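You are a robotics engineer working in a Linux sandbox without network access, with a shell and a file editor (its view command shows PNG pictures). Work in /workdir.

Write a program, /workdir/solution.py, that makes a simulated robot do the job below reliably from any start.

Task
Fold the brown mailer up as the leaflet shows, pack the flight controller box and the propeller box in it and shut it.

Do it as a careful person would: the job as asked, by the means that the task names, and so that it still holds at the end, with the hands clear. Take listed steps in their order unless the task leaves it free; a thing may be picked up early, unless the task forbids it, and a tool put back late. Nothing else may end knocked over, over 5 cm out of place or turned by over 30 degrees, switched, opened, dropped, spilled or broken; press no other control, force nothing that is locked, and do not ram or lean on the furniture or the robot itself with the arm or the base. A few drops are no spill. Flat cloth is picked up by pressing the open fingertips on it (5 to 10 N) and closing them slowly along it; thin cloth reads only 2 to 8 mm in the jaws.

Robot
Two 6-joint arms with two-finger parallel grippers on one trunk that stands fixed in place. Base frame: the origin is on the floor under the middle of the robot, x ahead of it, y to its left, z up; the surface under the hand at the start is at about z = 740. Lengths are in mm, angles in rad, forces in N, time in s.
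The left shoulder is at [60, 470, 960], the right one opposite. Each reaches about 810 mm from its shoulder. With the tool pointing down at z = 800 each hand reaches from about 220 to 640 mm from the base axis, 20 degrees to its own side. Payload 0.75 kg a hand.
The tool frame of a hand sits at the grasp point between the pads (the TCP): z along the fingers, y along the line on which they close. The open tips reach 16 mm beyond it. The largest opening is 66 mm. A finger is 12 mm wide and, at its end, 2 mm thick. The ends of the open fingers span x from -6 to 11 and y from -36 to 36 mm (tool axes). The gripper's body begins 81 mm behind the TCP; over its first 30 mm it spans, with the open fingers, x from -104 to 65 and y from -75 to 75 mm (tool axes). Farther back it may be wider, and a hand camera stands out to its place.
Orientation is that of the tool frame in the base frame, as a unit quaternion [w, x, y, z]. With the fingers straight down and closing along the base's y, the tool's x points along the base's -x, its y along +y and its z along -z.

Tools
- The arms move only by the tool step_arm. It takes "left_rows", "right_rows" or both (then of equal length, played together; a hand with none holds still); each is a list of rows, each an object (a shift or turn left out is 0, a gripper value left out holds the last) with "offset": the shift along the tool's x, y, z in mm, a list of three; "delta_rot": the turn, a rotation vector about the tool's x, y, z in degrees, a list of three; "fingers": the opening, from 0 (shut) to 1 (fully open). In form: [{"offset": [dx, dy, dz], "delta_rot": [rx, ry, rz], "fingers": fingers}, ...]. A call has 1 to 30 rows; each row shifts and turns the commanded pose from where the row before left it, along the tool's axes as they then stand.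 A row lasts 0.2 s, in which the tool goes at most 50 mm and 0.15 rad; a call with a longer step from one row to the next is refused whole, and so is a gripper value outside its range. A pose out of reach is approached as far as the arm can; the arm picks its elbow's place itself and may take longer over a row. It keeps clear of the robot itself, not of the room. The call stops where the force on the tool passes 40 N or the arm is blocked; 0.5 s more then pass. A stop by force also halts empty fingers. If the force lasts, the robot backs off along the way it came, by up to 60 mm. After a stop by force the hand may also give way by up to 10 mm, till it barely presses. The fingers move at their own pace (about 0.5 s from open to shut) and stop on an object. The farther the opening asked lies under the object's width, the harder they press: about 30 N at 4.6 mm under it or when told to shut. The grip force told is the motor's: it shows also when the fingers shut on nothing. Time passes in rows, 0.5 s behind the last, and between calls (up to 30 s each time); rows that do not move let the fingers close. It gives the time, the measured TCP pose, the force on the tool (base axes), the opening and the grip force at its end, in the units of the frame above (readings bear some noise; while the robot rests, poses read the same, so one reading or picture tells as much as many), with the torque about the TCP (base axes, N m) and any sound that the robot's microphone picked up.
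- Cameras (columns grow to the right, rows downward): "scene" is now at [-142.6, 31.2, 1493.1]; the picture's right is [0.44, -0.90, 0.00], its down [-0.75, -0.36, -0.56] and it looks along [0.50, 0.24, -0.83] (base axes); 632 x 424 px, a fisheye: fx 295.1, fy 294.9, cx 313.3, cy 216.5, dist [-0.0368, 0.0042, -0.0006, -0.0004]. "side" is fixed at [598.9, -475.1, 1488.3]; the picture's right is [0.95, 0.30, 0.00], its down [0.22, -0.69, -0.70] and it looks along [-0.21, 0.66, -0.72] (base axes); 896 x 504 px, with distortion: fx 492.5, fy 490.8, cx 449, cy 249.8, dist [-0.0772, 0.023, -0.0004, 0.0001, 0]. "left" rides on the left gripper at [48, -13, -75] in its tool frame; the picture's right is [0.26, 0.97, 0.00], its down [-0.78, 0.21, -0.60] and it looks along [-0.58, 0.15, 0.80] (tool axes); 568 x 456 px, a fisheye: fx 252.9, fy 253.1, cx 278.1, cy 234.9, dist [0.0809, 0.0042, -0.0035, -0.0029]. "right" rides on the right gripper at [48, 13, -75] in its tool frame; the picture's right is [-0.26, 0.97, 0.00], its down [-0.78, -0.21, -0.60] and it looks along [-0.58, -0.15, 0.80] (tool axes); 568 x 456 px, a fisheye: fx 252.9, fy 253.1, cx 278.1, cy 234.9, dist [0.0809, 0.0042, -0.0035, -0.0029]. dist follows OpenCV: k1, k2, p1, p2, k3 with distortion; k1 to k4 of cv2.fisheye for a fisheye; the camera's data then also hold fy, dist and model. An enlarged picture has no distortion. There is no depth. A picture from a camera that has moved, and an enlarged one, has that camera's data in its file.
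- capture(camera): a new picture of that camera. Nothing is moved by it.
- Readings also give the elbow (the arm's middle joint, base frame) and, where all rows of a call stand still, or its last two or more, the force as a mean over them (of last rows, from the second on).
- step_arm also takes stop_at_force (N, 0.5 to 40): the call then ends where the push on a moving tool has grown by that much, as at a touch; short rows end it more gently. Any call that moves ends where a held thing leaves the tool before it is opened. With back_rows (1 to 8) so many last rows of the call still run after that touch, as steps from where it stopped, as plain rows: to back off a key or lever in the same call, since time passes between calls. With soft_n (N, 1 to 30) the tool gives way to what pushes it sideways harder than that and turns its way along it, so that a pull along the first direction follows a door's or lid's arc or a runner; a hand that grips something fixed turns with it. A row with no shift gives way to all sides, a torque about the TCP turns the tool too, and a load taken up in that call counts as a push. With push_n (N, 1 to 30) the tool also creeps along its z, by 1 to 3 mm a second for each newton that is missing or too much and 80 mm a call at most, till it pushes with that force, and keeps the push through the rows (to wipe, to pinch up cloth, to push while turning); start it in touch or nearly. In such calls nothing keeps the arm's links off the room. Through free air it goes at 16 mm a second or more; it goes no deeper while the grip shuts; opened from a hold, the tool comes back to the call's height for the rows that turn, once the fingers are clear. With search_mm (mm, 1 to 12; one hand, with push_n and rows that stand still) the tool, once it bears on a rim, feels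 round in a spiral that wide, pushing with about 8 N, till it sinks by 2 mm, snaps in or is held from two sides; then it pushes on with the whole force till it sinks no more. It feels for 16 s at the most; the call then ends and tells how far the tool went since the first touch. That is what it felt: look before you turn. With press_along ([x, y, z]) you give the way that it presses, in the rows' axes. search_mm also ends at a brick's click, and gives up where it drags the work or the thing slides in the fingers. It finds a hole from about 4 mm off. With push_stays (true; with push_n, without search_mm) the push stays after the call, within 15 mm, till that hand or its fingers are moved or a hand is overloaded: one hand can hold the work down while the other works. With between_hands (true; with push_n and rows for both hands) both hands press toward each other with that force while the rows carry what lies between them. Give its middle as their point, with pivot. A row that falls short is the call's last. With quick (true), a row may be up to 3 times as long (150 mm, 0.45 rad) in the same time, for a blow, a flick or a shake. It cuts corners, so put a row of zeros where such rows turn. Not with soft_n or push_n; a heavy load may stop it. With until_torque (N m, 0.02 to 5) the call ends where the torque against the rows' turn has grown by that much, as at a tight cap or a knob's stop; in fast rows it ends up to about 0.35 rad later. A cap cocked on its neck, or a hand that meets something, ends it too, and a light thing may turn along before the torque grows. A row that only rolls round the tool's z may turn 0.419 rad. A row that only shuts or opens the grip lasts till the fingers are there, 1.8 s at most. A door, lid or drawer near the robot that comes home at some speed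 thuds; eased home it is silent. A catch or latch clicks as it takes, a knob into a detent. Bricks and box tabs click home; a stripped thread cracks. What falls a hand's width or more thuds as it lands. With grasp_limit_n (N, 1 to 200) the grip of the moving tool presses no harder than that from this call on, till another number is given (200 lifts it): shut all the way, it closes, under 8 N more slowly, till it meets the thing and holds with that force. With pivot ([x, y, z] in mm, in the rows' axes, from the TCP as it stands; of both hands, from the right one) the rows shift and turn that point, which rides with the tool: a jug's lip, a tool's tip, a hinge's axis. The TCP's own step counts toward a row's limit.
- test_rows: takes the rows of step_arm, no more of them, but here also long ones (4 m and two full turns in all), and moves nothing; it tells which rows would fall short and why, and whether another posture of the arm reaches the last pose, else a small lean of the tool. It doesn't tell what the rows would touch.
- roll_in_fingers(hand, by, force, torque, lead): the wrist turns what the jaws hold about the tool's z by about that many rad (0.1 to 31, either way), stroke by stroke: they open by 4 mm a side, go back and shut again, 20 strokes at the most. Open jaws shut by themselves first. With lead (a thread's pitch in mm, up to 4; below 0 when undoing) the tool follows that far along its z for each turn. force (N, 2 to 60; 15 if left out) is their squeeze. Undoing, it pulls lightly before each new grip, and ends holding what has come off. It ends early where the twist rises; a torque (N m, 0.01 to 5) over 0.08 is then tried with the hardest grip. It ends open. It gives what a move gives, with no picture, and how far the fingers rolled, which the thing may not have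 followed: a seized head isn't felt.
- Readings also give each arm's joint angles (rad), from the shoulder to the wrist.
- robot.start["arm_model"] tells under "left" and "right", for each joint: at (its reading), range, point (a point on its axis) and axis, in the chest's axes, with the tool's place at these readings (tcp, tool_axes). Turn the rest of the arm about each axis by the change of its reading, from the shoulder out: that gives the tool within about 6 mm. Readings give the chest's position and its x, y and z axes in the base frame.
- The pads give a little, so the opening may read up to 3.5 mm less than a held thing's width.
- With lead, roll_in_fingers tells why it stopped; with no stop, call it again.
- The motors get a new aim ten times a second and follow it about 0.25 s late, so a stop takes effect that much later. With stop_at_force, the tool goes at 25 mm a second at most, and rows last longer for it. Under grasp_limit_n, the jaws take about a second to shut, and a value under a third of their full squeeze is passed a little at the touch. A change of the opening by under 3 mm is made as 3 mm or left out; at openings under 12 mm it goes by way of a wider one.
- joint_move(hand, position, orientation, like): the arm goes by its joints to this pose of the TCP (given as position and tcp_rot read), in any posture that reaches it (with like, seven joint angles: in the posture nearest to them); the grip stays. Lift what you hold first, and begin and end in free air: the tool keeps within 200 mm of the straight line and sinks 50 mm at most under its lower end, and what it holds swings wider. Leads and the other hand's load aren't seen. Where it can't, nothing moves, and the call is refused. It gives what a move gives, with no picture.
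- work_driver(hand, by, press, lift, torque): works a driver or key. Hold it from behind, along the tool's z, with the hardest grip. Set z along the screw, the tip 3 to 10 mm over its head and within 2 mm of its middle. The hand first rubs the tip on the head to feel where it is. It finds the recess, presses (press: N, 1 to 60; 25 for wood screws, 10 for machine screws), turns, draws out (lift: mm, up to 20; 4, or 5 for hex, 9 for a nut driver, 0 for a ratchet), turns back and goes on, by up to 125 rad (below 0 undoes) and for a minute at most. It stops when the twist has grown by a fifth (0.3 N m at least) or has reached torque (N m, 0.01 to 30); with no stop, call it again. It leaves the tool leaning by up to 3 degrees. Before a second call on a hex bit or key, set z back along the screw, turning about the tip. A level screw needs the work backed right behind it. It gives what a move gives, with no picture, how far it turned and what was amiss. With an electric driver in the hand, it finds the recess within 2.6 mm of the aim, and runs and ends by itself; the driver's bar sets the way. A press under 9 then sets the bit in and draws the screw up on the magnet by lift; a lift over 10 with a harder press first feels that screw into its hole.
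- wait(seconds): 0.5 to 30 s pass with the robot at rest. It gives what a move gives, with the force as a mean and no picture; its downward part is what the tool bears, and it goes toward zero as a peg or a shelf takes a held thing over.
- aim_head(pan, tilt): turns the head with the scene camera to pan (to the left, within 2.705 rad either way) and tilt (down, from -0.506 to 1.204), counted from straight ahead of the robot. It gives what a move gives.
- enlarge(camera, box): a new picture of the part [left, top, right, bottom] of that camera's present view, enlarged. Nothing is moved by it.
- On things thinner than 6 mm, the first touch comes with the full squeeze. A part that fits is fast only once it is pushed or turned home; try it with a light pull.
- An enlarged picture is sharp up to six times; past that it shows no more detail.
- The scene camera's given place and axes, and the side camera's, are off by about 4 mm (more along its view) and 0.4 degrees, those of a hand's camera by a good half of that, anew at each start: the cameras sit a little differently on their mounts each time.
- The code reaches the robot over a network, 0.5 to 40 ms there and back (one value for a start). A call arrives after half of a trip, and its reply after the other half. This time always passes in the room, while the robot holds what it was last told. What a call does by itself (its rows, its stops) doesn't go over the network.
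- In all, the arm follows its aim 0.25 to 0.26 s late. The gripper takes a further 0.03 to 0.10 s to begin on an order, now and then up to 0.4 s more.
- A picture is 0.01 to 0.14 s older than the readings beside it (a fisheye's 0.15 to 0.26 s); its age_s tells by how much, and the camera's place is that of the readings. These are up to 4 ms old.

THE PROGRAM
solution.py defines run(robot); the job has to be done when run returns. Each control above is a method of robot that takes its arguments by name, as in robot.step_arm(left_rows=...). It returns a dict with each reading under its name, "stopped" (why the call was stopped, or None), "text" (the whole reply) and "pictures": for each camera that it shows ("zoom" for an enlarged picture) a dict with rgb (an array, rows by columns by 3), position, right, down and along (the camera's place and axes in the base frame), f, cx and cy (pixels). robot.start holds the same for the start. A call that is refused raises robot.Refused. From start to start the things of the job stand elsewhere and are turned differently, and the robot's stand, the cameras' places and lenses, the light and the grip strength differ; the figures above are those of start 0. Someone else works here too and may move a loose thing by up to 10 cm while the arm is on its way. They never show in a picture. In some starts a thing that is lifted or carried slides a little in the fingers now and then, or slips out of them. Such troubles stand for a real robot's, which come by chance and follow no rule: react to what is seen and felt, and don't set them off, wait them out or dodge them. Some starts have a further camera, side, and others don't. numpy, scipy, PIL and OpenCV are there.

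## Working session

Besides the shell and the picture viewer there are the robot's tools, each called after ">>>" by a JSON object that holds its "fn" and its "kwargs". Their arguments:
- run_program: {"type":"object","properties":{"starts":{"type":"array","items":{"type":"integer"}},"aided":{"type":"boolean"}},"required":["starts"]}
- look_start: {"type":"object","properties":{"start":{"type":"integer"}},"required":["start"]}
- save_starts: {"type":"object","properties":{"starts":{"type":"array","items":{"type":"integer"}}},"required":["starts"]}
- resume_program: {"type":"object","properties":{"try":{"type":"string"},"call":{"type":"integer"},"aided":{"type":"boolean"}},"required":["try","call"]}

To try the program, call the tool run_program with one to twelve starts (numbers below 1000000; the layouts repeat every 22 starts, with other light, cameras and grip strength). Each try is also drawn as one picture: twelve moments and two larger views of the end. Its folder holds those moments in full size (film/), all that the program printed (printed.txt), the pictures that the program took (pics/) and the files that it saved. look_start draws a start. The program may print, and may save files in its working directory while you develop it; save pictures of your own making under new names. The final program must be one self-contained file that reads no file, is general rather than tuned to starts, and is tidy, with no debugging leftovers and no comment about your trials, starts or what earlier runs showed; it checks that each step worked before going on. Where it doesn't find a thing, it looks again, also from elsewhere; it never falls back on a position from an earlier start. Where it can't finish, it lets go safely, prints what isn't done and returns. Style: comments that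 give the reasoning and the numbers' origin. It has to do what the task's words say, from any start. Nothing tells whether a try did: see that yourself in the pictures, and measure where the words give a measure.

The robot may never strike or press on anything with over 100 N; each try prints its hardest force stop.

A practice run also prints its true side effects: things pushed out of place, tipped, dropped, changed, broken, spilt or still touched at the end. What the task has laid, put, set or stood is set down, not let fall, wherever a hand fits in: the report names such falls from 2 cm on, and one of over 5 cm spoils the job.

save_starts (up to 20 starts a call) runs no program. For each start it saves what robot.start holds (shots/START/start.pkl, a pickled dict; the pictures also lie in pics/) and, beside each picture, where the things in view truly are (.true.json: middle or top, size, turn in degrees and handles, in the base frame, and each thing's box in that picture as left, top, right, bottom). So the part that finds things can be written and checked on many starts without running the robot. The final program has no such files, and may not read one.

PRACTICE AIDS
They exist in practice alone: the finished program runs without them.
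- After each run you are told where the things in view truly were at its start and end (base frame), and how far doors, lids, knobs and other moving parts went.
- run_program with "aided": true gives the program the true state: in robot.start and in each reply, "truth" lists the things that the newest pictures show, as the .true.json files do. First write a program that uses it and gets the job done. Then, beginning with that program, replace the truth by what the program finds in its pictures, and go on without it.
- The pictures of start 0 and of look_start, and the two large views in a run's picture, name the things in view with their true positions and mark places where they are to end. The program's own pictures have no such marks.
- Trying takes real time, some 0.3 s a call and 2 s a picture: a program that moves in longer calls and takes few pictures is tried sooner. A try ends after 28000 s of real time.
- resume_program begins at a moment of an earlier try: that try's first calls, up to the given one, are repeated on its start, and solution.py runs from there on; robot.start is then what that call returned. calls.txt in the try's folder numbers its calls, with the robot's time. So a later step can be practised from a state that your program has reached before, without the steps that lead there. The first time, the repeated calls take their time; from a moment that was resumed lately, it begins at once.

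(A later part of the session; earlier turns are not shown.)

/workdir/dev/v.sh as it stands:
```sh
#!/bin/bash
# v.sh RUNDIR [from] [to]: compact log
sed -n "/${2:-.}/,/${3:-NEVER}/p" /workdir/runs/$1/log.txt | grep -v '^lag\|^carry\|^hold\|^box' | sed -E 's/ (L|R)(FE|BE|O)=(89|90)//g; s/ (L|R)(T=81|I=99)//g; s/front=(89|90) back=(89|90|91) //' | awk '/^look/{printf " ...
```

```bash
cd /workdir && grep -av '^lag\|^      true' runs/052_start11/log.txt | cut -c1-220 | head -70
```

```text
calibrate 0.79 [356.7 129.9 740. ] -120.69 [-6.9 -1.8  5.4  7.9 16.  19.3] [-28.5   2.7 -10.4  87.2  51.3 -10.6]
== stage survey call 32 t50 real 73
-- flight controller box False 0
box flig 0.85 [ 362. -123.  740.] 122
look 0.85 [356.2 129.6] -120.62  
box flig 0.96 [ 361. -122.  740.] 121
pick [ 1.8 -0.6 16.9] 14 301.0
SNAG a finger has come down on top of the flight controller box
[snag] M[361.0, 127.0, 741.0] y-120.0 t0   | l [ 287 -211 244] e[2 0 2] F[ 1 -0 -1] g66 | r [214 134 17] e[-0 2 11] F[ 4 -1 18] g66
-- flight controller box False 1
box flig 0.85 [ 325. -166.  740.] 122
look 0.88 [356.1 129.6] -120.62  
box flig 0.97 [ 324. -165.  740.] 120
pick [-0.5  0.8  4.1] 14 300.0
carry 50.5 16.0
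carry 50.5 16.0
carry 50.5 16.0
down [ 0.2 -0.1  6.4] 50.5
-- flight controller box False 2
box flig 0.74 [ 569. -125.  740.] 179
look 0.88 [356.1 129.6] -120.61  
align [ 15.9 -45.6   0. ] 30.61
look 0.8 [373.7  90.6] -95.63  
align [-1.7 -6.6  0. ] 5.63
look 0.78 [376.   83.3] -90.81  
align [-4.   0.7  0. ] 0.81
-- propeller box False 0
box prop 0.87 [297. 505. 740.] 128
look 0.8 [376.   83.3] -90.83  
box prop 0.95 [294. 501. 740.] 128
pick [-0.  -0.2  6.3] 14 128.0
carry 38.5 18.0
carry 38.5 17.3
carry 38.5 17.5
down [-2.6  0.8  4.9] 38.5
-- propeller box False 1
box prop 0.89 [399. 507. 740.] 56
-- flight controller box False 0
box flig 0.75 [ 569. -125.  740.] 179
== stage make_room call 109 t185 real 278
-- lifting the back wall
align [-4.   0.7  0. ] 0.83
hold [ 73.3 145.8   2.7]
edge -0.61 [-1.6 -2.1  0.2]
look 0.72 [377.9  85.3] -92.18 LW=9 
edge -0.61 [-2.6 -2.1  0.2]
look 0.74 [380.   87.8] -93.51 LW=23 
hold [ 24.6 -15.9   2. ]
[in] M[383.0, 82.0, 741.0] y-94.0 t0 back=5 lid=2 LW=29  | l [ 65 185 43] e[8 5 2] F[ 4 -4 0] g66 | r [ 27 -17  2] e[ 2 -1 -0] F[-6 3 18] g0
[96] M[382.0, 81.0, 741.0] y-94.0 t0 back=91 lid=7 LW=24  | l [ 92 20 127] e[3 3 1] F[ 1 5 -2] g66 | r [ 27 -17  2] e[ 3 -1 -0] F[-5 2 18] g0
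look 0.77 [378.7  82.9] -94.65 back=44 lid=-7 
== stage lift call 141 t248 real 384
-- raising the back wall
align [-6.7  1.1  0. ] 4.65
look 0.74 [372.6  83.2] -90.65 back=43 lid=-6 
align [-0.6  0.8  0. ] 0.65
  SHORT call 155 ["right hand out of reach, approached as far as the arm can: row 4 (row 4: the arm would meet the robot's body; short by 19.0 mm and 0.0 rad)"]
  SHORT call 156 ["right hand out of reach, approached as far as the arm can: row 1 (row 1: the arm would meet the robot's body; short by 7.0 mm and 0.0 rad)"]
hold [ 34.8 -23.3  25.4]
SNAG the holding hand did not come down on the card
[snag] M[376.0, 81.0, 742.0] y-90.0 t0 back=37  | r [ 35 -23 25] e[15 -3 22] F[ 5 -1 1] g0
look 0.78 [373.9  83.7] -90.63 back=45 lid=-9 LW=27 
-- raising the back wall
align [-1.9  0.3  0. ] 0.63
  SHORT call 164 ["right hand out of reach, approached as far as the arm can: row 4 (row 4: the arm would meet the robot's body; short by 13.0 mm and 0.0 rad)"]
  SHORT call 165 ["right hand out of reach, approached as far as the arm can: row 1 (row 1: the arm would meet the robot's body; short by 7.0 mm and 0.017 rad)"]
hold [ 30.5 -21.4  22.9]
SNAG the holding hand did not come down on the card
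[snag] M[376.0, 81.0, 742.0] y-90.0 t0 back=37  | r [ 30 -21 23] e[10 -1 19] F[ 6 -1 2] g0
look 0.79 [373.4  83.5] -90.64 back=44 lid=-8 LW=26 
```

```bash
cd /workdir && grep -a "^calibrate" runs/052_*/log.txt | cut -c1-200; grep -ac SHORT runs/052_*/log.txt; dev/v.sh 052_start17 "stage make_room" NEVER 230 | head -80
```

```text
runs/052_start10/log.txt:calibrate 0.81 [335.5 105.3 740. ] -94.29 [ -8.6  -5.3   9.9   6.1 -24.  -29.4] [-11.7  -2.9   5.6  31.9 -22.4 -57.7]
runs/052_start11/log.txt:calibrate 0.79 [356.7 129.9 740. ] -120.69 [-6.9 -1.8  5.4  7.9 16.  19.3] [-28.5   2.7 -10.4  87.2  51.3 -10.6]
runs/052_start15/log.txt:calibrate 0.83 [368.9 162.9 740. ] -70.14 [-32.   -0.1   0.5  51.3  38.7  79.1] [ 27.5   7.5   0.3 -57.9 -32.8 -15.9]
runs/052_start17/log.txt:calibrate 0.82 [361.  110.2 740. ] -112.26 [  3.9   1.   -2.    3.5 -14.9  28. ] [-42.3   0.2  -2.9  94.   29.6 -27.5]
runs/052_start18/log.txt:calibrate 0.81 [404.4 129.8 740. ] -45.08 [ 13.7  -2.6   3.5 -18.3 -39.3  44.7] [-18.1   2.   -2.2  25.4   6.8   0.4]
runs/052_start2/log.txt:calibrate 0.81 [371.5 187.4 740. ] -94.18 [ -0.3   0.8  -3.2   4.2  26.5 -19.2] [  7.2   4.7  -2.9 -15.9  12.3  -9.4]
runs/052_start21/log.txt:calibrate 0.79 [344.5 133.4 740. ] -82.47 [-42.   -5.6   4.5  84.5  22.9  13.5] [ -4.1  -1.8  -2.2  43.6 -24.6 -43.3]
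runs/052_start27/log.txt:calibrate 0.82 [361.1 214.4 740. ] -66.8 [ -5.6  -6.1  10.4  15.9 -13.4  16. ] [  9.9   2.1   1.3 -26.1 -13.3   0.2]
runs/052_start31/log.txt:calibrate 0.81 [387.2 179.9 740. ] -46.27 [ 18.5   0.8   0.3 -56.1 -23.9  34.4] [-21.    3.9  -6.4  43.9  11.6  -3.9]
runs/052_start4/log.txt:calibrate 0.81 [363.1 171.9 740. ] -64.43 [ -6.9  -6.5  10.8  19.7 -25.8  19.2] [ 12.8   8.8  -6.5 -42.4  -3.7  11.4]
runs/052_start6/log.txt:calibrate 0.83 [372.4 110.2 740. ] -114.0 [ 11.1  -0.    4.5 -46.3 -32.2 -70.2] [-16.5   1.6 -11.2  59.9 -10.4  47.5]
runs/052_start8/log.txt:calibrate 0.82 [361.3 134.6 740. ] -79.52 [ 15.8   1.4  -1.5 -37.7 -42.3 -14.5] [  5.9  10.8 -14.9 -20.2 -21.6  59.2]
runs/052_start10/log.txt:0
runs/052_start11/log.txt:6
runs/052_start15/log.txt:0
runs/052_start17/log.txt:7
runs/052_start18/log.txt:2
runs/052_start2/log.txt:0
runs/052_start21/log.txt:0
runs/052_start27/log.txt:0
runs/052_start31/log.txt:1
runs/052_start4/log.txt:0
runs/052_start6/log.txt:0
runs/052_start8/log.txt:0
== stage make_room call 103 t172 real 266
-- lifting the back wall
align [-7. -5.  0.] 0.81
edge -0.07 [-1.1 -3.2 -0.2]
look 0.78 [380.8  91.2] -91.73 LW=7  || true M[379.0, 91.0] -91.0 LW=8
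edge -0.35 [-3.5 -2.8 -0. ]
look 0.74 [383.2  94.3] -93.34 LW=21  || true M[382.0, 94.0] -93.0 LW=20
[in] M[380.0, 93.0, 741.0] y-94.0 t0 back=6 lid=2 LW=27  | l [ 64 184 42] e[7 4 1] F[ 3 -3 -2] g66 | r [ 23 -20  5] e[ 1 -0 0] F[-7 3 19] g0
[96] M[380.0, 93.0, 741.0] y-94.0 t0 back=92 lid=7 LW=22  | l [ 89 17 129] e[0 0 3] F[-1 6 -2] g66 | r [ 23 -20  5] e[ 1 -1 0] F[-8 4 19] g0
look 0.73 [381.3  91.3] -94.25 back=41 lid=-3 LW=18  || true M[379.0, 92.0] -94.0 
== stage lift call 135 t237 real 375
-- raising the back wall
align [-9.3 -7.3  0. ] 4.25
look 0.72 [381.7  91.3] -93.03 back=40 lid=-3 LW=19  || true M[379.0, 91.0] -93.0 
align [-9.7 -7.3  0. ] 3.03
look 0.71 [378.2  88.2] -92.01 back=40 lid=-3 LW=20  || true M[375.0, 88.0] -92.0 
align [-6.2 -4.2  0. ] 2.01
  SHORT call 162 ["right hand out of reach, approached as far as the arm can: row 1 (row 1: the arm would meet the robot's body; short by 5.0 mm and 0.0 rad)"]
  SHORT call 163 ["right hand out of reach, approached as far as the arm can: row 1 (row 1: the arm would meet the robot's body; short by 14.0 mm and 0.017 rad)"]
[behind] M[375.0, 88.0, 741.0] y-92.0 t0 back=37 LW=22  | l [ 60 100 55] e[0 0 0] F[ 2 -3 3] g66 | r [ 25 -20  5] e[ 0 -0 -0] F[-1 0 3] g0
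[110] M[367.0, 92.0, 741.0] y-87.0 t0 back=100 LW=22  | l [85 9 55] e[-1 -4 -2] F[1 2 0] g66 | r [ 23 -25  5] e[-2 -6 -0] F[-1 -1 4] g0
[158] M[366.0, 93.0, 741.0] y-86.0 t0 back=137 lid=-26 LBE=-5 LW=22 RBE=-5  | l [93 -8 32] e[1 7 5] F[-1 9 20] g66 | r [ 23 -26  5] e[-2 -6 -0] F[-0 -1 4] g0
  SHORT call 175 ["right hand out of reach, approached as far as the arm can: row 1 (row 1: the arm would meet the robot's body; short by 39.0 mm and 0.07 rad)"]
look 0.75 [366.5  93.7] -85.33 back=79 lid=-12 LW=23  || true M[364.0, 93.0] -85.0 back=78 lid=-11 LW=22
-- raising the back wall
align [ 5.5 -9.7  0. ] -4.67
look 0.77 [365.8  84.3] -86.76 back=78 lid=-12 LW=23  || true M[364.0, 84.0] -86.0 LW=22
align [ 6.2 -0.3  0. ] -3.24
look 0.72 [369.6  84.2] -87.78 back=78 lid=-12 LW=23  || true M[368.0, 84.0] -87.0 LW=22
align [ 2.4 -0.2  0. ] -2.22
  SHORT call 204 ["right hand out of reach, approached as far as the arm can: row 5 (row 5: the arm would meet the robot's body; short by 23.0 mm and 0.0 rad)"]
  SHORT call 205 ["right hand out of reach, approached as far as the arm can: row 1 (row 1: the arm would meet the robot's body; short by 6.0 mm and 0.0 rad)"]
SNAG the holding hand did not come down on the card
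[snag] M[368.0, 84.0, 742.0] y-87.0 t0 back=76 lid=-11  | r [ 36 -17 27] e[16 3 23] F[ 3 -1 2] g0
look 0.74 [370.   84.3] -87.78 back=78 lid=-13 LW=23  || true M[368.0, 84.0] -87.0 LW=22
-- raising the back wall
align [ 2.  -0.3  0. ] -2.22
  SHORT call 213 ["right hand out of reach, approached as far as the arm can: row 4 (row 4: the arm would meet the robot's body; short by 4.0 mm and 0.0 rad)"]
  SHORT call 214 ["right hand out of reach, approached as far as the arm can: row 1 (row 1: the arm would meet the robot's body; short by 6.0 mm and 0.0 rad)"]
SNAG the holding hand did not come down on the card
[snag] M[368.0, 84.0, 742.0] y-87.0 t0 back=76 lid=-11  | r [ 41 -19 27] e[21 1 24] F[ 5 -1 1] g0
look 0.73 [369.9  84.2] -87.77 back=78 lid=-13 LW=23  || true M[368.0, 84.0] -87.0 LW=22
== stage back call 220 t418 real 623
-- raising the front wall
align [ 2.1 -0.2  0. ] -2.23
edge -0.2 [-2.3 -2.2  0.3]
look 0.73 [369.   84.2] -87.62 back=78 lid=-13 LFE=13 LW=23  || true M[367.0, 84.0] -87.0 back=76 lid=-11 LFE=17
[75] M[367.0, 83.0, 741.0] y-87.0 t0 front=77 back=76 LFE=18 LW=22  | l [ 79 -42 66] e[ 2 -1 -6] F[ 3 -6 -5] g66 | r [42 3 4] e[ 2 -0 0] F[-3 2 21] g56
[behind] M[367.0, 83.0, 741.0] y-87.0 t0 front=23 back=75 lid=-11 LFE=22  | l [ 50 -102  39] e[-1 1 1] F[ 2 0 -2] g66 | r [39 34 4] e[-0 -0 -0] F[-5 4 20] g56
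[110] M[368.0, 83.0, 742.0] y-88.0 t0 front=106 back=75 lid=-11 LFE=12 LW=22  | l [ 66 -21 68] e[ 1 -3 1] F[ 4 -8 6] g54 | r [39 34 4] e[-0 0 0] F[-4 4 20] g56
[158] M[373.0, 84.0, 741.0] y-90.0 t0 front=149 back=74 lid=-11 LFE=-35 RFE=-38  | l [63 -9 28] e[ -2 -13 -2] F[ 5 -11 19] g30 | r [40 36 4] e[ 1 2 -0] F[-3 4 20] g56
look 0.69 [373.6  83.6] -90.42 front=87 back=76 lid=-13 LFE=-14 LW=23 RFE=-20  || true M[372.0, 83.0] -90.0 LFE=-14 RFE=-19
== stage raise_walls call 255 t504 real 754
-- folding the right ears in
align [-1.6  0.4  0. ] 0.42
look 0.65 [371.   84.9] -90.5 front=70 back=65 lid=-13 LFE=-13 LW=23 RFE=95 RBE=92  || true M[370.0, 85.0] -90.0 LFE=-14 LW=22
-- folding the left ears in
align [ 1.  -0.9  0. ] 0.5
[stand] M[372.0, 87.0, 742.0] y-90.0 t0 back=92 lid=-10 LFE=96 LBE=94 LW=22 RFE=95 RBE=93  | l [ 77 69 112] e[ 1 2 -0] F[-2 6 -2] g0 | r [140 -2  4] e[-1 1 0] F[-1 0 23] g0
look 0.73 [375.   86.6] -90.35 front=87 back=80 lid=-12 LFE=100 LBE=96 LW=23 RFE=95 RBE=92  || true M[372.0, 86.0] -90.0 LBE=94 LW=22 RBE=93
-- folding the left ears in
align [-3.  -2.6  0. ] 0.35
[stand] M[373.0, 88.0, 742.0] y-90.0 t0 back=91 lid=-10 LFE=96 LBE=94 LW=22 RFE=95 RBE=93  | l [ 78 68 111] e[ 2 2 -1] F[-1 6 -3] g0 | r [140 -3  3] e[-0 -0 0] F[ 0 1 24] g0
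look 0.74 [375.3  86. ] -90.48 front=88 back=79 lid=-12 LFE=101 LBE=96 LW=22 RFE=95  || true M[373.0, 86.0] -90.0 LW=22 RFE=95 RBE=93
-- folding the left ears in
align [-3.3 -2.   0. ] 0.48
[stand] M[373.0, 86.0, 742.0] y-90.0 t0 back=90 lid=-10 LFE=95 LBE=94 LW=22 RFE=95 RBE=93  | l [ 79 69 112] e[3 3 0] F[-1 5 -3] g0 | r [143 -3  4] e[ 0 -1 0] F[-6 2 19] g0
look 0.68 [375.3  81.7] -90.49 front=87 back=78 lid=-11 LFE=100 LBE=96 LW=22 RFE=95 RBE=93  || true M[372.0, 82.0] -90.0 LW=22 RFE=95 RBE=93
Traceback (most recent call last):
  File "solution.py", line 1767, in do
    (getattr(s.F,f) if isinstance(f,str) else f)();s.stage(f if isinstance(f,str) else f.__name__)
    ~~~~~~~~~~~~~~~~~~~~~~~~~~~~~~~~~~~~~~~~~~~~^^
  File "solution.py", line 1204, in fold_ears
    self.persist(f"folding the {arm.name} ears in", lambda: self.fold_ears_on(arm),
    ~~~~~~~~~~~~^^^^^^^^^^^^^^^^^^^^^^^^^^^^^^^^^^^^^^^^^^^^^^^^^^^^^^^^^^^^^^^^^^^
  File "solution.py", line 898, in persist
    raise Trouble(f"{what} did not work in {tries} tries")
<run_path>.Trouble: folding the left ears in did not work in 3 tries
```

```bash
cd /workdir && cat src/b_arm.py
```

```text
# ---------------------------------------------------------------------------------------------
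# The arms. All poses are those of the point midway between the fingertips.
# ---------------------------------------------------------------------------------------------
TIP = 16.0                                  # fingertips beyond the TCP
OPEN = 66.0                                 # largest opening
UPPER_ARM, FOREARM, HAND = vec(60, 0, 300), 300.0, 200.0 + TIP   # from robot.start["arm_model"]
# Joints: waist, shoulder, elbow, forearm roll, wrist pitch, wrist spin. The elbow and the wrist
# pitch are kept bent one way, which makes the inverse kinematics unique.
JOINT_RANGE = np.array([[-3.0, 3.0], [-1.8, 1.205], [0.3, 3.08], [-3.0, 3.0], [0.12, 2.17], [-3.02, 3.02]])
# The joints are springs with friction, and they sag. These figures (N m/rad; mrad; mrad per N m
# of gravity torque) come from comparing commanded with read joint angles.
STIFFNESS = vec(58, 330, 180, 40, 110, 10)
DRAG, DRAG_UNDER_LOAD = vec(4.5, 0.3, 5.4, 2, 1.7, 3.8), vec(0, 1.4, 0.5, 0, 0, 0)
SAG = vec(0, 1.6, 1.7, 0, 5.8, 0)


class Pose:
    """A waypoint: fingertip place, tool axes, opening (None keeps it) and the force to exert."""

    def __init__(self, place, axes, gap=None, force=(0, 0, 0)):
        self.place, self.axes, self.gap = np.array(place, float), axes, gap
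        self.force = np.array(force, float)


class Arm:
    """Kinematics of one arm, its calibration, and what it has last been told."""

    def __init__(self, name, reading):
        self.name, self.side = name, (1 if name == "right" else -1)
        self.shoulder = vec(60, -470 * self.side, 960)
        self.zero = np.zeros(6)             # true joint angles less the read ones
        self.restart(reading)

    def chain(self, q):
        """Fingertip place, tool axes, Jacobian and gravity torques at the joint angles q."""
        waist = turn(Z * self.side * q[0])
        upper = waist @ turn(Y * q[1])
        elbow = self.shoulder + upper @ UPPER_ARM
        fore = upper @ turn(Y * q[2]) @ turn(Z * self.side * q[3])
        wrist = elbow + FOREARM * fore[:, 2]
        axes = fore @ turn(Y * q[4]) @ turn(Z * self.side * q[5])
        tip = wrist + HAND * axes[:, 2]
        spins = np.array([self.side * Z, waist[:, 1], waist[:, 1],
                          self.side * fore[:, 2], fore[:, 1], self.side * axes[:, 2]])
        pivots = np.array([self.shoulder, self.shoulder, elbow, wrist, wrist, wrist])
        jacobian = np.hstack([np.cross(spins, tip - pivots), spins]).T
        lifts = np.cross(spins, Z)
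        torque = np.zeros(6)
        for joints, place, weight in ((2, elbow, 4), (3, wrist, 8), (6, wrist + 100 * axes[:, 2], 9)):
            torque[:joints] += weight * np.sum(lifts * (place - pivots), axis=1)[:joints] / 1000
        return tip, axes, jacobian, torque

    def solve(self, place, axes):
        """Joint angles that give this pose, or None if it is too far off."""
        d = place - HAND * axes[:, 2] - self.shoulder
        upper, crook = np.linalg.norm(UPPER_ARM), np.arctan2(UPPER_ARM[0], UPPER_ARM[2])
        c = (d @ d - upper ** 2 - FOREARM ** 2) / (2 * upper * FOREARM)
        if abs(c) > 1:
            return None
        bend, waist = np.arccos(c), np.arctan2(d[1], d[0])
        shoulder = (np.arctan2(np.hypot(d[0], d[1]), d[2]) - crook
                    - np.arctan2(FOREARM * np.sin(bend), upper + FOREARM * c))
        m = (turn(Z * waist) @ turn(Y * (shoulder + bend + crook))).T @ axes
        return vec(self.side * waist, shoulder, bend + crook, self.side * np.arctan2(m[1, 2], m[0, 2]),
                   np.arccos(np.clip(m[2, 2], -1, 1)), self.side * np.arctan2(m[2, 1], -m[2, 0]))

    def joints_for(self, place, axes, margin=0.0):
        """Joint readings that put the hand truly at this pose, or None if it is out of reach."""
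        q = self.solve(place, axes)
        if q is None:
            return None
        q = q - self.zero
        inside = np.all(q > JOINT_RANGE[:, 0] + margin) and np.all(q < JOINT_RANGE[:, 1] - margin)
        return q if inside else None

    def read_pose(self, reading):
        w, x, y, z = reading[self.name + "_tcp_rot"]
        axes = Rotation.from_quat([x, y, z, w]).as_matrix()
        return np.array(reading[self.name + "_position"]) + TIP * axes[:, 2], axes

    def read_joints(self, reading):
        """The joint angles, refined by the pose reading, which is given with more digits."""
        q = np.delete(reading[self.name + "_joint angles"], 2)
        place, axes = self.read_pose(reading)
        tip, tool, jacobian, _ = self.chain(q)
        miss = np.r_[place - tip, 200 * rotvec_of(axes @ tool.T)]
        jacobian = jacobian * vec(1, 1, 1, 200, 200, 200)[:, None]
        return q + np.linalg.solve(jacobian.T @ jacobian + 400 * np.eye(6), jacobian.T @ miss)

    def true_pose(self, q):
        return self.chain(q + self.zero)[:2]

    def restart(self, reading):
        """Take the hand's present pose as the one that it was told to go to."""
        self.q, self.play, self.force = self.read_joints(reading), np.zeros(6), np.zeros(3)
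        self.command = self.read_pose(reading)

    def aim(self):
        """The pose to command so that the soft joints come to rest at self.q and push with self.force."""
        _, _, jacobian, torque = self.chain(self.q)
        lead = (DRAG + DRAG_UNDER_LOAD * np.abs(torque)) * self.play - SAG * torque
        lead = lead + jacobian[:3].T @ self.force / STIFFNESS
        return self.chain(self.q + lead / 1000)[:2]

    def row_to(self, q, force, gap):
        """The row of step_arm that takes the hand on to the joint angles q."""
        # A joint's friction turns round as soon as it is driven 2 mrad the other way.
        drive = q - self.q + self.chain(q)[2][:3].T @ (force - self.force) / STIFFNESS / 1000
        self.q, self.force, self.play = q, force, np.clip(self.play + drive / 0.002, -1, 1)
        (from_place, from_axes), (place, axes) = self.command, self.aim()
        self.command = place, axes
        shift = place - TIP * axes[:, 2] - from_place + TIP * from_axes[:, 2]
        row = {"offset": (from_axes.T @ shift).tolist(),
               "delta_rot": np.degrees(rotvec_of(from_axes.T @ axes)).tolist()}
        if gap is not None:
            row["fingers"] = float(np.clip(gap / OPEN, 0, 1))
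        return row

    def trim(self, reading):
        """In free air, what the hand is off its aim is an error in our record of the command."""
        place, axes = self.read_pose(reading)
        want_place, want_axes = self.chain(self.q)[:2]
        slip = axes @ want_axes.T
        self.command = place + slip @ (self.command[0] - want_place), slip @ self.command[1]
        self.q = self.read_joints(reading)

    def way_to(self, pose, shares):
        """Joint angles along a straight line to the pose. In a large turn the tool's attitude follows
        the joints, so that none of them is wound past its stop."""
        start, start_axes = self.true_pose(self.q)
        end = self.joints_for(pose.place, pose.axes)
        swing = rotvec_of(pose.axes @ start_axes.T)
        way = []
        for share in shares if end is not None else ():
            between = self.q + share * (end - self.q)
            by_joints = np.abs(end - self.q)[3:].max() > 0.8
            axes = self.true_pose(between)[1] if by_joints else turn(share * swing) @ start_axes
            q = self.joints_for(start + share * (pose.place - start), axes)
            way.append(q if q is not None else between)
        if not way:
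            raise Snag(f"the {self.name} hand cannot reach {np.round(pose.place)}")
        return way


class Hands:
    """Moves both arms along waypoints that are given in the base frame."""

    def __init__(self, robot):
        self.robot, self.reading, self.clicks = robot, robot.start, 0
        self.left, self.right = Arm("left", robot.start), Arm("right", robot.start)

    def other(self, arm):
        return self.left if arm is self.right else self.right

    def where(self, arm):
        """The true pose of the hand, from the last reading."""
        return arm.true_pose(arm.read_joints(self.reading))

    def gap(self, arm):
        return self.reading[arm.name + "_finger_gap"]

    def grip(self, arm):
        return self.reading[arm.name + "_finger_force"]

    def wait(self, seconds):
        self.reading = self.robot.wait(seconds=seconds)

    def move(self, paths, step=32.0, trim=(), again=3, **options):
        """paths maps arms to lists of waypoints, which the arms pass in step with each other; step is
        the travel per row (0.2 s). The arms in trim end in free air."""
        for arm, path in paths.items():     # nothing is to move unless all of it can be done
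            for pose in path:
                arm.way_to(pose, [1])
        rows, heading_for = {arm: [] for arm in paths}, []
        for k in range(max(map(len, paths.values()))):
            goals = {arm: path[min(k, len(path) - 1)] for arm, path in paths.items()}
            count = max(self.rows_needed(arm, goal, step) for arm, goal in goals.items())
            shares = np.arange(1, count + 1) / count
            heading_for += [k] * count
            for arm, goal in goals.items():
                before = arm.force
                for share, q in zip(shares, arm.way_to(goal, shares)):
                    rows[arm].append(arm.row_to(q, before + share * (goal.force - before), goal.gap))
        for first in range(0, len(heading_for), 30):    # a call takes 30 rows
            part = {arm.name + "_rows": rows[arm][first:first + 30] for arm in rows}
            try:
                self.reading = self.robot.step_arm(**part, **options)
            except self.robot.Refused as refusal:
                self.reading = self.reading | {"stopped": str(refusal), "text": ""}
            self.clicks += sum(line.count("click") for line in re.findall(r"heard:.*", self.reading["text"]))
            why = self.reading["stopped"]
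            if why:
                # After a stop, both arms are told to stay where they are, so a holding hand goes slack.
                holding = {arm: [Pose(*arm.true_pose(arm.q), force=arm.force)]
                           for arm in (self.left, self.right) if arm not in paths and arm.force.any()}
                self.left.restart(self.reading)
                self.right.restart(self.reading)
                if "left the tool" not in why or not again:
                    raise Snag(why)
                # Card that merely passes between the fingers is taken for a thing that was let slip.
                if holding:
                    self.move(holding)
                k = heading_for[min(first + int(re.search(r"row (\d+)", why)[1]), len(heading_for)) - 1]
                rest = {arm: path[min(k, len(path) - 1):] for arm, path in paths.items()}
                return self.move(rest, step, trim, again - 1, **options)
        for arm in trim:
            arm.trim(self.reading)

    @staticmethod
    def rows_needed(arm, goal, step):
        """Rows of at most `step` mm, 0.11 rad and 5 N leave room for the lead within a row's limits.
        No joint turns more than 0.2 rad in a row, so that the robot keeps the posture that we reckon with."""
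        way = [arm.q] + arm.way_to(goal, np.arange(1, 9) / 8)
        poses = [arm.chain(q)[:2] for q in way]
        need = max(np.linalg.norm(goal.force - arm.force) / 5, 8 * np.abs(np.diff(way, axis=0)).max() / 0.2)
        for (p0, r0), (p1, r1) in zip(poses, poses[1:]):
            need = max(need, 8 * np.linalg.norm(p1 - p0) / step, 8 * np.linalg.norm(rotvec_of(r1 @ r0.T)) / 0.11)
        return max(1, int(np.ceil(need - 0.05)))
```

```bash
cd /workdir && cat dev/feas.py; grep -a SHORT runs/052_start18/log.txt runs/052_start31/log.txt | cut -c1-230
```

```text
"""reach margins of every step as the mailer's pose varies"""
from ts import S,np,types
import sys,pickle,traceback
S.trace=S.check=S.keep=lambda *a,**k:None;S.D=types.SimpleNamespace(stage=lambda n:0)
st=pickle.load(open('/workdir/shots/0/start.pkl','rb'))
class H(S.Hands):
    def __init__(s):
        s.reading=st;s.clicks=0;s.left,s.right=S.Arm('left',st),S.Arm('right',st);s.rec=[];s.now={};s.g={}
    def where(s,a): return s.now[a]
    def gap(s,a): return s.g.get(a,66)
    def grip(s,a): return 10
    def wait(s,t): pass
    def move(s,paths,*a,**k):
        fr=[f for f in traceback.extract_stack()[:-1] if '/src/' in f.filename]
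        tag=' '.join(f'{f.name}:{f.lineno}' for f in fr if f.name not in('go','<lambda>','persist'))
        for arm,path in paths.items():
            for i,p in enumerate(path):
                if 'go_away' not in tag: s.rec.append((arm,p.place,p.axes,tag+f'#{i}'))
                s.now[arm]=(p.place,p.axes);q=arm.solve(p.place,p.axes);arm.force=p.force
                if q is not None: arm.q=q
                if p.gap is not None: s.g[arm]=p.gap
        s.clicks+=2
def record(step,ang,pose=(372,84,-90)):
    h=H();E=types.SimpleNamespace(mailer=S.Mailer(*pose,ang),hand_view=lambda a:None,fix=lambda a:0,see=lambda *a:0)
    def look(ex=None,view=None,within=180): E.mailer.angles|={k:v for k,v in (ex or {}).items() if k!='lid' or within<100}
    E.look=look;F=[c for c in S.__dict__.values() if isinstance(c,type) and issubclass(c,S.Worker)][-1](h,E);F.go_away(*F.arms)
    step(F);m=S.Mailer(*pose)
    return [(a,m.local(p),m.axes.T@r,t) for a,p,r,t in h.rec]
def margins(rec,pose):
    m=S.Mailer(*pose);best={'joint':(9,''),'body':(999,''),'reach':(999,'')}
    for a,p,r,t in rec:
        p,r=m.origin+m.axes@p,m.axes@r;w=p-S.HAND*r[:,2];q=a.solve(p,r)
        if q is None: j=(-1,a.name[0]+' far')
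        else:
            d=np.minimum(q-S.JOINT_RANGE[:,0],S.JOINT_RANGE[:,1]-q);j=(d.min(),f'{a.name[0]}{d.argmin()}')
        low=p[0]+np.minimum(S.BULK[:,0]*r[0],S.BULK[:,1]*r[0]).sum(axis=1).min()
        b=min(w[0]-212+max(0,w[2]-950),low-190+max(0,p[2]-800))
        for k,v in(('joint',(j[0],j[1]+' '+t)),('body',(b,a.name[0]+' '+t))):
            if v[0]<best[k][0]: best[k]=v
    return best
walls={'back':85,'front':88,'lid':-25,'left wing':18}
ears=walls|{f'{s} {e} ear':92 for s in('left','right') for e in('front','back')}
def tray(lid,**k): return ears|{f'{s} {p}':a for s in('left','right') for p,a in(('outer',90),('top',80),('inner',100))}|{'back':90,'lid':lid}|k
STEPS={'lift':(lambda F:F.lift_back_wall(),{}),'back':(lambda F:F.fold_wall(S.BACK,57),{'back':42}),'back2':(lambda F:F.fold_wall(S.BACK,61),{'back':82}),'front':(lambda F:F.fold_wall(S.FRONT,53),{'back':85,'lid':-25}),
 'earsL':(lambda F:F.fold_ears_on(F.left),walls),'earsR':(lambda F:F.fold_ears_on(F.right),walls|{'front':74,'back':70}),
 'rollL':(lambda F:F.roll_side(F.left),ears),'rollR':(lambda F:F.roll_side(F.right),ears)}
for lid in(-36,-17,5):
    STEPS[f'lidL{lid}']=(lambda F:F.fold_lid_parts_on(F.left),tray(lid))
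    STEPS[f'lidR{lid}']=(lambda F:F.fold_lid_parts_on(F.right),tray(lid,flap=70))
    STEPS[f'tuck{lid}']=(lambda F:F.tuck(),tray(lid,flap=70))
def pack(F,arm):
    b=F.boxes[arm];b.place=S.vec(*b.parking[:2],740);b.match=lambda v,m,*a:(0,m,0);F.holds=lambda a:True;F.glance=lambda *a:False
    F.go(arm,[F.at(arm,(240,100,S.LOW),(-90,14,90))]);F.hands.rec.clear();F.take_to_tray(arm)
STEPS['packR']=(lambda F:pack(F,F.right),tray(-25));STEPS['packL']=(lambda F:pack(F,F.left),tray(-25))
STEPS['reR']=(lambda F:F.roll_side(F.right),ears|{'right outer':52,'right top':34,'right inner':70});STEPS['reL']=(lambda F:F.roll_side(F.left),ears|{'left outer':52,'left top':34,'left inner':70})
STEPS['drag']=(lambda F:F.drag(F.left,S.vec(0,0,0),0),tray(-25))
import os
YS=eval(os.environ.get('YS','72,84,96'))
if __name__=='__main__':
  for name in [n for n in STEPS if not sys.argv[1:] or any(n.startswith(a) for a in sys.argv[1:])]:
    rec=record(*STEPS[name]);rec=[r for i,r in enumerate(rec) if i==0 or np.abs(r[1]-rec[i-1][1]).max()+100*np.abs(r[2]-rec[i-1][2]).max()>.5]
    print('==',name,len(rec));seen={}
    for x in(358,372,385):
        print(f'x{x}',end=' ')
        for y in YS:
            for h in(-96,-90,-84):
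                b=margins(rec,(x,y,h));print(f'{b["joint"][0]*100:3.0f}/{b["body"][0]:3.0f}',end=' ')
                if b['joint'][0]<.04: seen[b['joint'][1]]=seen.get(b['joint'][1],0)+1
                if b['body'][0]<-15: seen['B'+b['body'][1]]=seen.get('B'+b['body'][1],0)+1
            print('|',end='')
        print()
    for k,v in seen.items(): print('    ',v,k)
runs/052_start18/log.txt:  SHORT call 198 ["right hand out of reach, approached as far as the arm can: row 2 (row 2: the arm would meet the robot's body; short by 4.0 mm and 0.0 rad)"]
runs/052_start18/log.txt:  SHORT call 214 ["right hand out of reach, approached as far as the arm can: row 2 (row 2: the arm would meet the robot's body; short by 12.0 mm and 0.017 rad)"]
runs/052_start31/log.txt:  SHORT call 152 ["right hand out of reach, approached as far as the arm can: row 2 (row 2: the arm would meet the robot's body; short by 7.0 mm and 0.017 rad)"]
```

```bash
cd /workdir && dev/v.sh 052_start6 "stage pack_both" NEVER 250 | head -60; cat src/g_lid.py
```

```text
== stage pack_both call 343 t736 real 1143
-- folding the flap and the left wing
align [ 0.6 -1.7  0. ] 0.1
[pinched] M[370.0, 66.0, 741.0] y-90.0 t0 LI=101 LW=3  | l [ 55 123 202] e[0 1 1] F[-1 7 0] g2 | r [30 -7 21] e[ 1 -0 -0] F[-3 1 18] g0
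[135] M[370.0, 65.0, 741.0] y-90.0 t0 lid=-24 flap=132 LT=78 LI=101 LW=3  | l [ 54 64 150] e[-1 -1 1] F[ 3 -3 5] g2 | r [30 -7 21] e[ 1 -0 -0] F[-1 -0 18] g0
[flap] M[370.0, 65.0, 741.0] y-90.0 t0 lid=-26 LT=78 LI=101  | l [194 39 231] e[0 0 0] F[-0 3 -2] g36 | r [31 -7 21] e[ 1 -0 -0] F[ 0 1 18] g0
look 0.69 [372.8  69.7] -90.19 lid=-24 flap=67 LW=5  || true M[370.0, 65.0] -90.0 lid=-26 LT=78 LI=101
look 0.67 [372.5  69.5] -90.22 lid=-20 flap=67 LW=34  || true M[370.0, 65.0] -90.0 LT=78 LI=101 LW=24 >> wing -20.2 21.19 44.5
look 0.64 [372.8  69.6] -90.32 lid=-14 flap=65 LW=44  || true M[370.0, 65.0] -90.0 LT=78 LI=101 LW=40 >> wing -14.88 37.04 41.14
look 0.62 [372.9  69.5] -90.32 lid=-12 flap=65 LW=62  || true M[370.0, 65.0] -90.0 LT=78 LI=101 LW=57 >> wing -12.89 55.56 35.81
look 0.7 [372.8  69.3] -90.23 lid=-13 flap=65 LW=77  || true M[370.0, 65.0] -90.0 lid=-22 LT=78 LI=101 LW=80 >> wing -13.85 79.09 35.07
look 0.63 [372.7  69.4] -90.08 lid=-22 flap=65 LW=99  || true M[370.0, 65.0] -90.0 lid=-28 LT=78 LI=101 LW=99 >> wing -22.77 102.26 43.77
[w90] M[370.0, 65.0, 741.0] y-90.0 t0 lid=-28 LT=78 LI=101 LW=99  | l [ 76 60 119] e[-3 0 -1] F[ 2 -0 -3] g51 | r [30 -8 21] e[ 1 -0 -0] F[-1 0 18] g0
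[w140] M[370.0, 65.0, 741.0] y-90.0 t0 lid=-32 flap=69 LT=78 LW=127  | l [ 63 78 119] e[ 5 5 -2] F[ 3 -4 1] g30 | r [30 -8 21] e[ 1 -0 -0] F[ 0 -0 17] g0
[wing] M[370.0, 65.0, 741.0] y-90.0 t0 lid=-32 LT=78 LI=101  | l [197 73 120] e[0 0 0] F[-0 3 -3] g54 | r [30 -8 21] e[ 1 -0 -0] F[ 1 0 17] g0
look 0.62 [372.4  68.8] -90.13 lid=-28 flap=77 LW=99  || true M[370.0, 65.0] -90.0 LT=78 LW=98
-- folding the flap and the right wing
align [ 0.6 -0.8  0. ] 0.13
look 0.55 [373.1  68.5] -90.21 lid=-18 flap=65 LW=98 RW=14  || true M[369.0, 65.0] -90.0 LT=78 LI=101 LW=98 RW=12 >> wing -18.83 7.52 44.25
look 0.51 [372.7  68.6] -90.26 lid=-14 flap=65 LW=99 RW=26  || true M[369.0, 65.0] -90.0 LT=78 LI=101 LW=98 RW=24 >> wing -14.2 19.75 43.42
look 0.52 [372.7  68.7] -90.29 lid=-11 flap=65 LW=99 RW=39  || true M[369.0, 65.0] -90.0 LT=78 LI=101 LW=98 RW=39 >> wing -11.17 35.65 41.3
look 0.56 [372.6  68.5] -90.43 lid=-9 flap=65 LW=98 RW=55  || true M[369.0, 65.0] -90.0 LT=78 LI=101 RW=57 >> wing -9.91 54.09 36.05
look 0.6 [372.6  68.6] -90.4 lid=-10 flap=65 LW=98 RW=73  || true M[369.0, 65.0] -90.0 LT=78 LI=101 RW=78 >> wing -10.84 75.17 34.85
look 0.44 [372.4  68.8] -90.25 lid=-21 flap=66 LW=99 RW=94  || true M[369.0, 65.0] -90.0 lid=-25 LT=78 LI=101 RW=94 >> wing -21.16 95.26 45.28
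[w90] M[369.0, 65.0, 741.0] y-90.0 t0 lid=-25 LT=78 LI=101 RW=94  | l [ 37 -10 21] e[ 1 -0 0] F[-1 1 16] g0 | r [ 81 57 118] e[-1 1 0] F[ 4 -4 2] g52
[w140] M[369.0, 65.0, 741.0] y-90.0 t0 lid=-35 flap=69 LT=78 LI=101 RW=129  | l [ 37 -10 21] e[ 1 -0 -0] F[-2 -0 16] g0 | r [ 63 83 119] e[ 5 7 -1] F[ 5 -5 2] g30
[wing] M[369.0, 65.0, 741.0] y-90.0 t0 LT=78 LI=101 LW=98  | l [ 37 -10 21] e[ 1 -0 -0] F[-0 1 16] g0 | r [197 77 121] e[0 0 0] F[-2 4 -3] g54
look 0.57 [371.4  68.9] -90.23 lid=-25 flap=62 LW=99 RW=100  || true M[369.0, 65.0] -90.0 LT=78 LI=101 LW=98 RW=98
== stage fold_lid_parts call 411 t873 real 1398
-- shutting the lid
align [ 1.6 -0.9  0. ] 0.23
[over] M[352.0, 31.0, 741.0] y-101.0 t0 lid=-26 flap=69 LT=78 LI=101 LW=98 RW=98  | l [ 30 88 162] e[0 0 0] F[-1 7 -4] g66 | r [234  3 123] e[-2 1 3] F[-1 2 -1] g0
[45] M[351.0, 29.0, 741.0] y-101.0 t0 lid=-26 flap=69 LT=78 LI=101 LW=98 RW=98  | l [ 29 -16 116] e[-1 -1 2] F[-4 3 -1] g38 | r [234  3 124] e[-2 2 3] F[-0 1 -1] g0
[70] M[351.0, 29.0, 741.0] y-101.0 t0 lid=-26 LT=78 LI=101 LW=98 RW=98  | l [ 30 -28 77] e[0 1 0] F[0 1 1] g38 | r [234  3 124] e[-2 1 3] F[-1 2 -1] g0
[opened] M[346.0, 51.0, 741.0] y-95.0 t0 lid=-31 flap=72 LT=78 LW=98 RW=112  | l [233 -0 122] e[0 0 0] F[-1 1 1] g49 | r [ 54 -23 82] e[ -1 -10 -9] F[0 1 2] g0
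look 0.31 [511.6  53.6] -93.72 lid=86 flap=20 LW=99 RW=98  || true M[350.0, 50.0] -92.0 LT=78 LW=98 RW=98
look 0.29 [512.2  53.7] -94.2 lid=93 flap=20 LW=99 RW=100  || true M[350.0, 50.0] -92.0 RW=98
look 0.05 [454.9  92.6] -55.06 lid=93 flap=-23 LW=99 RW=100  || true M[350.0, 50.0] -92.0 lid=-31 flap=72 RW=98
look 0.58 [371.9  53.6] -92.4 lid=-18 flap=67 LW=100 RW=97  || true M[350.0, 50.0] -92.0 flap=72 LT=78 LI=101 LW=98
side view 90 66
[end] M[350.0, 50.0, 741.0] y-92.0 t0 RW=98 
== stage shut call 449 t968 real 1518


HINGE, LID = vec(0, WALL_Y, HEIGHT + CARD / 2), FLAP_Y - LID_Y      # the lid's crease on the tray, and its length
ALOFT = (235, 40, 200)                      # here a level hand can turn without sweeping the table
IN_TRAY, INTO_TRAY = (-84, 19, 92), ((170, -50, 100), (30, -50, 90), (30, -34, 66))


def slope(degrees):
    """The direction of a panel that is tipped forward from the upright by this angle."""
    return vec(0, -sin(degrees), cos(degrees))


class Closer(Packer):
    """Folds the lid's flap and wings and tucks them in."""

    def come_aloft(self, arm, path):
        """Raise the hand beside the mailer, turn it there and bring it in along the path."""
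        self.go(arm, [self.at(arm, ALOFT, self.stance_now(arm), self.hands.gap(arm)),
                      Pose(self.at(arm, ALOFT, (0, 0, 0)).place, path[0].axes, path[0].gap), *path], 28, free=True)

    @property
    def lid(self):
        """How far the lid is tipped forward from the upright."""
        return self.mailer.angles["lid"] + self.mailer.angles["back"] - 90

    def hold_tray(self, arm):
        """Press on the box on this side. The hand comes in along the front wall, clear of the folded flap."""
        x = self.boxes[arm].berth[0]
        self.come(arm, IN_TRAY, 0, *INTO_TRAY, (x, -8, 31))
        self.hold(arm, x, -8, IN_TRAY, newtons=15, level=CARD + 18)

    def free_tray(self, arm):
        self.leave(arm, self.tip(arm) + 2 * Z, self.tip(arm) + 10 * Z, *INTO_TRAY[::-1])

    def fold_flap(self, arm):
        """Pinch the flap from the side and twist it over. The hand points a little toward the lid, so that
        its body passes the wing, which is still flat."""
        lid, start = self.lid, self.mailer.angles["flap"]

        def pose(flap, gap=0, back=0):
            along = slope(lid + flap)
            z, y = -cos(20) * X - sin(20) * along, -slope(lid + flap + 90)
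            place = HINGE + LID * slope(lid) + 42 * along + 55 * X - back * z
            return self.at(arm, place, np.array([np.cross(y, z), y, z]).T, gap)

        self.come_aloft(arm, [pose(start, 44, back) for back in (150, 50)])
        self.go(arm, [pose(start, 44)], 12, free=True)
        self.hands.move({arm: [pose(start)] * 6}, grasp_limit_n=30)
        check("pinched")
        self.go(arm, [pose(flap) for flap in np.linspace(start, 135, 15)], 10)
        check("135")
        self.hands.wait(8)
        self.go(arm, [pose(flap) for flap in np.linspace(135, 70, 7)], 10)
        self.go(arm, [pose(70, 36)] * 4 + [pose(70, 36, back) for back in (50, 150)], 16, free=True)
        check("flap")

    def fold_wing(self, arm):
        """The front finger takes the wing round, and the other goes behind the lid, so that the two can
        squeeze the wing flat. The push makes the lid nod, so the finger goes in short steps and follows it."""
        wing, start = arm.name + " wing", self.lid
        slant = np.interp(start, (-30, 0), (-2, 15))    # the farther back the lid leans, the less reach is to spare

        def root(lid):
            return HINGE + 58 * slope(lid) + WING_X * X

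        def pose(lid, angle, radius=None, gap=None, load=0):
            radius, ahead = radius or np.interp(angle, (35, 65, 95, 135), (45, 37, 38, 34)), slope(lid + 90)
            along, inward = cos(angle) * X + sin(angle) * ahead, cos(angle) * ahead - sin(angle) * X
            axes = about(X, start) @ attitude(np.interp(angle, (20, 110), (slant, 0)), 68, 0)
            gap = max(30, radius * sin(angle) + np.interp(angle, (90, 130), (14, 6))) if gap is None else gap
            force = load * CREASE_MOMENT * 100 / radius * inward
            return self.at(arm, root(lid) + radius * along - 3 * inward, axes, gap, force, finger=1)

        angle = np.clip(self.mailer.angles[wing], 0, 80)
        self.come_aloft(arm, [pose(start, -8, 105), pose(start, -19, 70), pose(start, -25, 46)])
        self.go(arm, [pose(start, a) for a in np.linspace(-15, angle - 5, 4)], 10)
        for _ in range(12):
            self.go(arm, [pose(self.lid + np.interp(a, (35, 70), (2, -3)), a, load=1) for a in angle + vec(0, 10, 20)], 8)
            self.eyes.look({"lid": self.mailer.angles["lid"] + 2, wing: angle + 15}, within=16)
            finger = self.tip(arm, 1) - root(self.lid)
            angle = np.degrees(np.arctan2(finger @ slope(self.lid + 90), finger[0])) + 4
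            trace("wing", self.lid, angle, np.linalg.norm(finger))
            if angle > 85:
                break
        check("w90")
        lid = max(start, self.lid - 7)      # from here on the push turns against the lid, which comes back
        self.go(arm, [pose(np.interp(a, (100, 130), (self.lid, lid)), a, load=a < 120) for a in range(100, 141, 10)], 8)
        check("w140")
        self.hands.move({arm: [pose(lid, 155, gap=20)] + [pose(lid, 172, gap=0)] * 6}, 6, grasp_limit_n=12)
        self.hands.wait(2)
        way_out = [(150, 34), (150, 34), (130, 34), (110, 34), (90, 34), (70, 34), (35, 70), (20, 120)]
        self.go(arm, [pose(lid, *spot) for spot in way_out], 12, free=True)
        check("wing")

    def fold_lid_parts_on(self, arm):
        holder = self.hands.other(arm)
        self.hold_tray(holder)
        if self.mailer.angles["flap"] < 50:
            self.fold_flap(arm)
            self.eyes.look({"lid": -17, "flap": 65})
        if self.mailer.angles[arm.name + " wing"] < 86:
            self.fold_wing(arm)
        self.leave(arm)
        self.free_tray(holder)

    def fold_lid_parts(self):
        for arm in self.arms:
            wing = arm.name + " wing"
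            self.persist(f"folding the flap and the {wing}", lambda: self.fold_lid_parts_on(arm),
                         {"lid": -15, "flap": 65, wing: 95}, lambda angles: angles["flap"] >= 50 and angles[wing] >= 86, tries=4)

    def tuck(self):
        """The left hand straddles the crease between lid and flap, so that its opening sets the flap's angle,
        and carries the lid round until the flap is inside the front wall. The right hand presses it home."""
        arm, helper, start = self.left, self.right, self.lid

        def pose(lid, flap, wider=0, back=0, down=0, x=30):
            apex = lid + flap / 2 + 90
            axes = about(X, apex - 180) @ attitude(0, np.interp(lid, (-32, -10, 55), (68, 48, 3)), 0)
            place = HINGE + LID * slope(lid) + 33 * sin(flap / 2) * slope(apex) + x * X - back * axes[:, 2]
            return self.at(arm, place, axes, min(OPEN, 66 * cos(flap / 2) + CARD + wider), -down * slope(lid))

        def on_lid(lid, lift=0, push=0, x=55):
            place = HINGE + 75 * slope(lid) - (CARD / 2 + lift) * slope(lid + 90) + x * X
            return self.at(helper, place, (12, 50, 0), 0, push * slope(lid + 90))

        flap = self.mailer.angles["flap"]
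        self.come(helper, (12, 50, 0), 0)
        if start < 62:
            self.come_aloft(arm, [pose(start, flap, 20, 35, x=x) for x in (100, 30)])
            self.go(arm, [pose(start, flap, 20)], 12, free=True)
            check("over")
            self.go(arm, [pose(start, a) for a in np.linspace(flap, 115, 6)] + [pose(start, 115, down=2)], 5)
            self.go(arm, [pose(a, 115, down=np.interp(a, (10, 40), (3, 0))) for a in np.linspace(start, max(start, 45), 10)], 7)
            check("45")
            self.go(arm, [pose(a, 118) for a in np.linspace(max(start, 45), 72, 6)], 5)
            check("70")
        lid = max(start, 68)
        self.go(helper, [on_lid(lid, 45, x=120), on_lid(lid, 16)], 16, free=True)
        self.go(helper, [on_lid(max(start, 70), push=3)], 4)
        if start < 62:
            self.go(arm, [pose(72, 118, 12)] * 4 + [pose(72, 118, 12, back) for back in (20, 50, 130)], 10, free=True)
            self.leave(arm)
        check("opened")
        self.go(helper, [on_lid(80, push=4), on_lid(90, push=8)], 4)
        self.hands.wait(10)                 # the crease settles
        self.go(helper, [on_lid(90, lift) for lift in (0, 10, 60)], 8, free=True)
        self.leave(helper)
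        self.hands.wait(5)                  # a lid that the flap does not hold would rise in this time

    def measure_lid(self):
        """From above, a shut lid looks much like one that stands ajar. So a hand's camera looks along the crease."""
        self.come(self.right, (0, 72, 0), OPEN, (235, 0, 100))
        self.hands.wait(0.6)
        view = self.eyes.hand_view(self.right)
        keep(view.picture["rgb"])
        D.save("side", view)
        self.mailer.angles["flap"] = 80
        for crease, angles in (("lid", np.arange(-30, 91, 3)), ("flap", np.arange(54, 91, 3))):
            self.mailer.angles[crease] = scan(self.mailer, view, crease, angles)
        trace("side view", self.mailer.angles["lid"], self.mailer.angles["flap"])
        self.go_away(*self.arms)

    def shut(self):
        for _ in range(3):
            self.attempt("shutting the lid", self.tuck, {"lid": 90, "flap": 88})
            self.measure_lid()
            check("end", side=True)
            if self.lid > 85:
                return
        raise Trouble("the lid does not stay shut")
```

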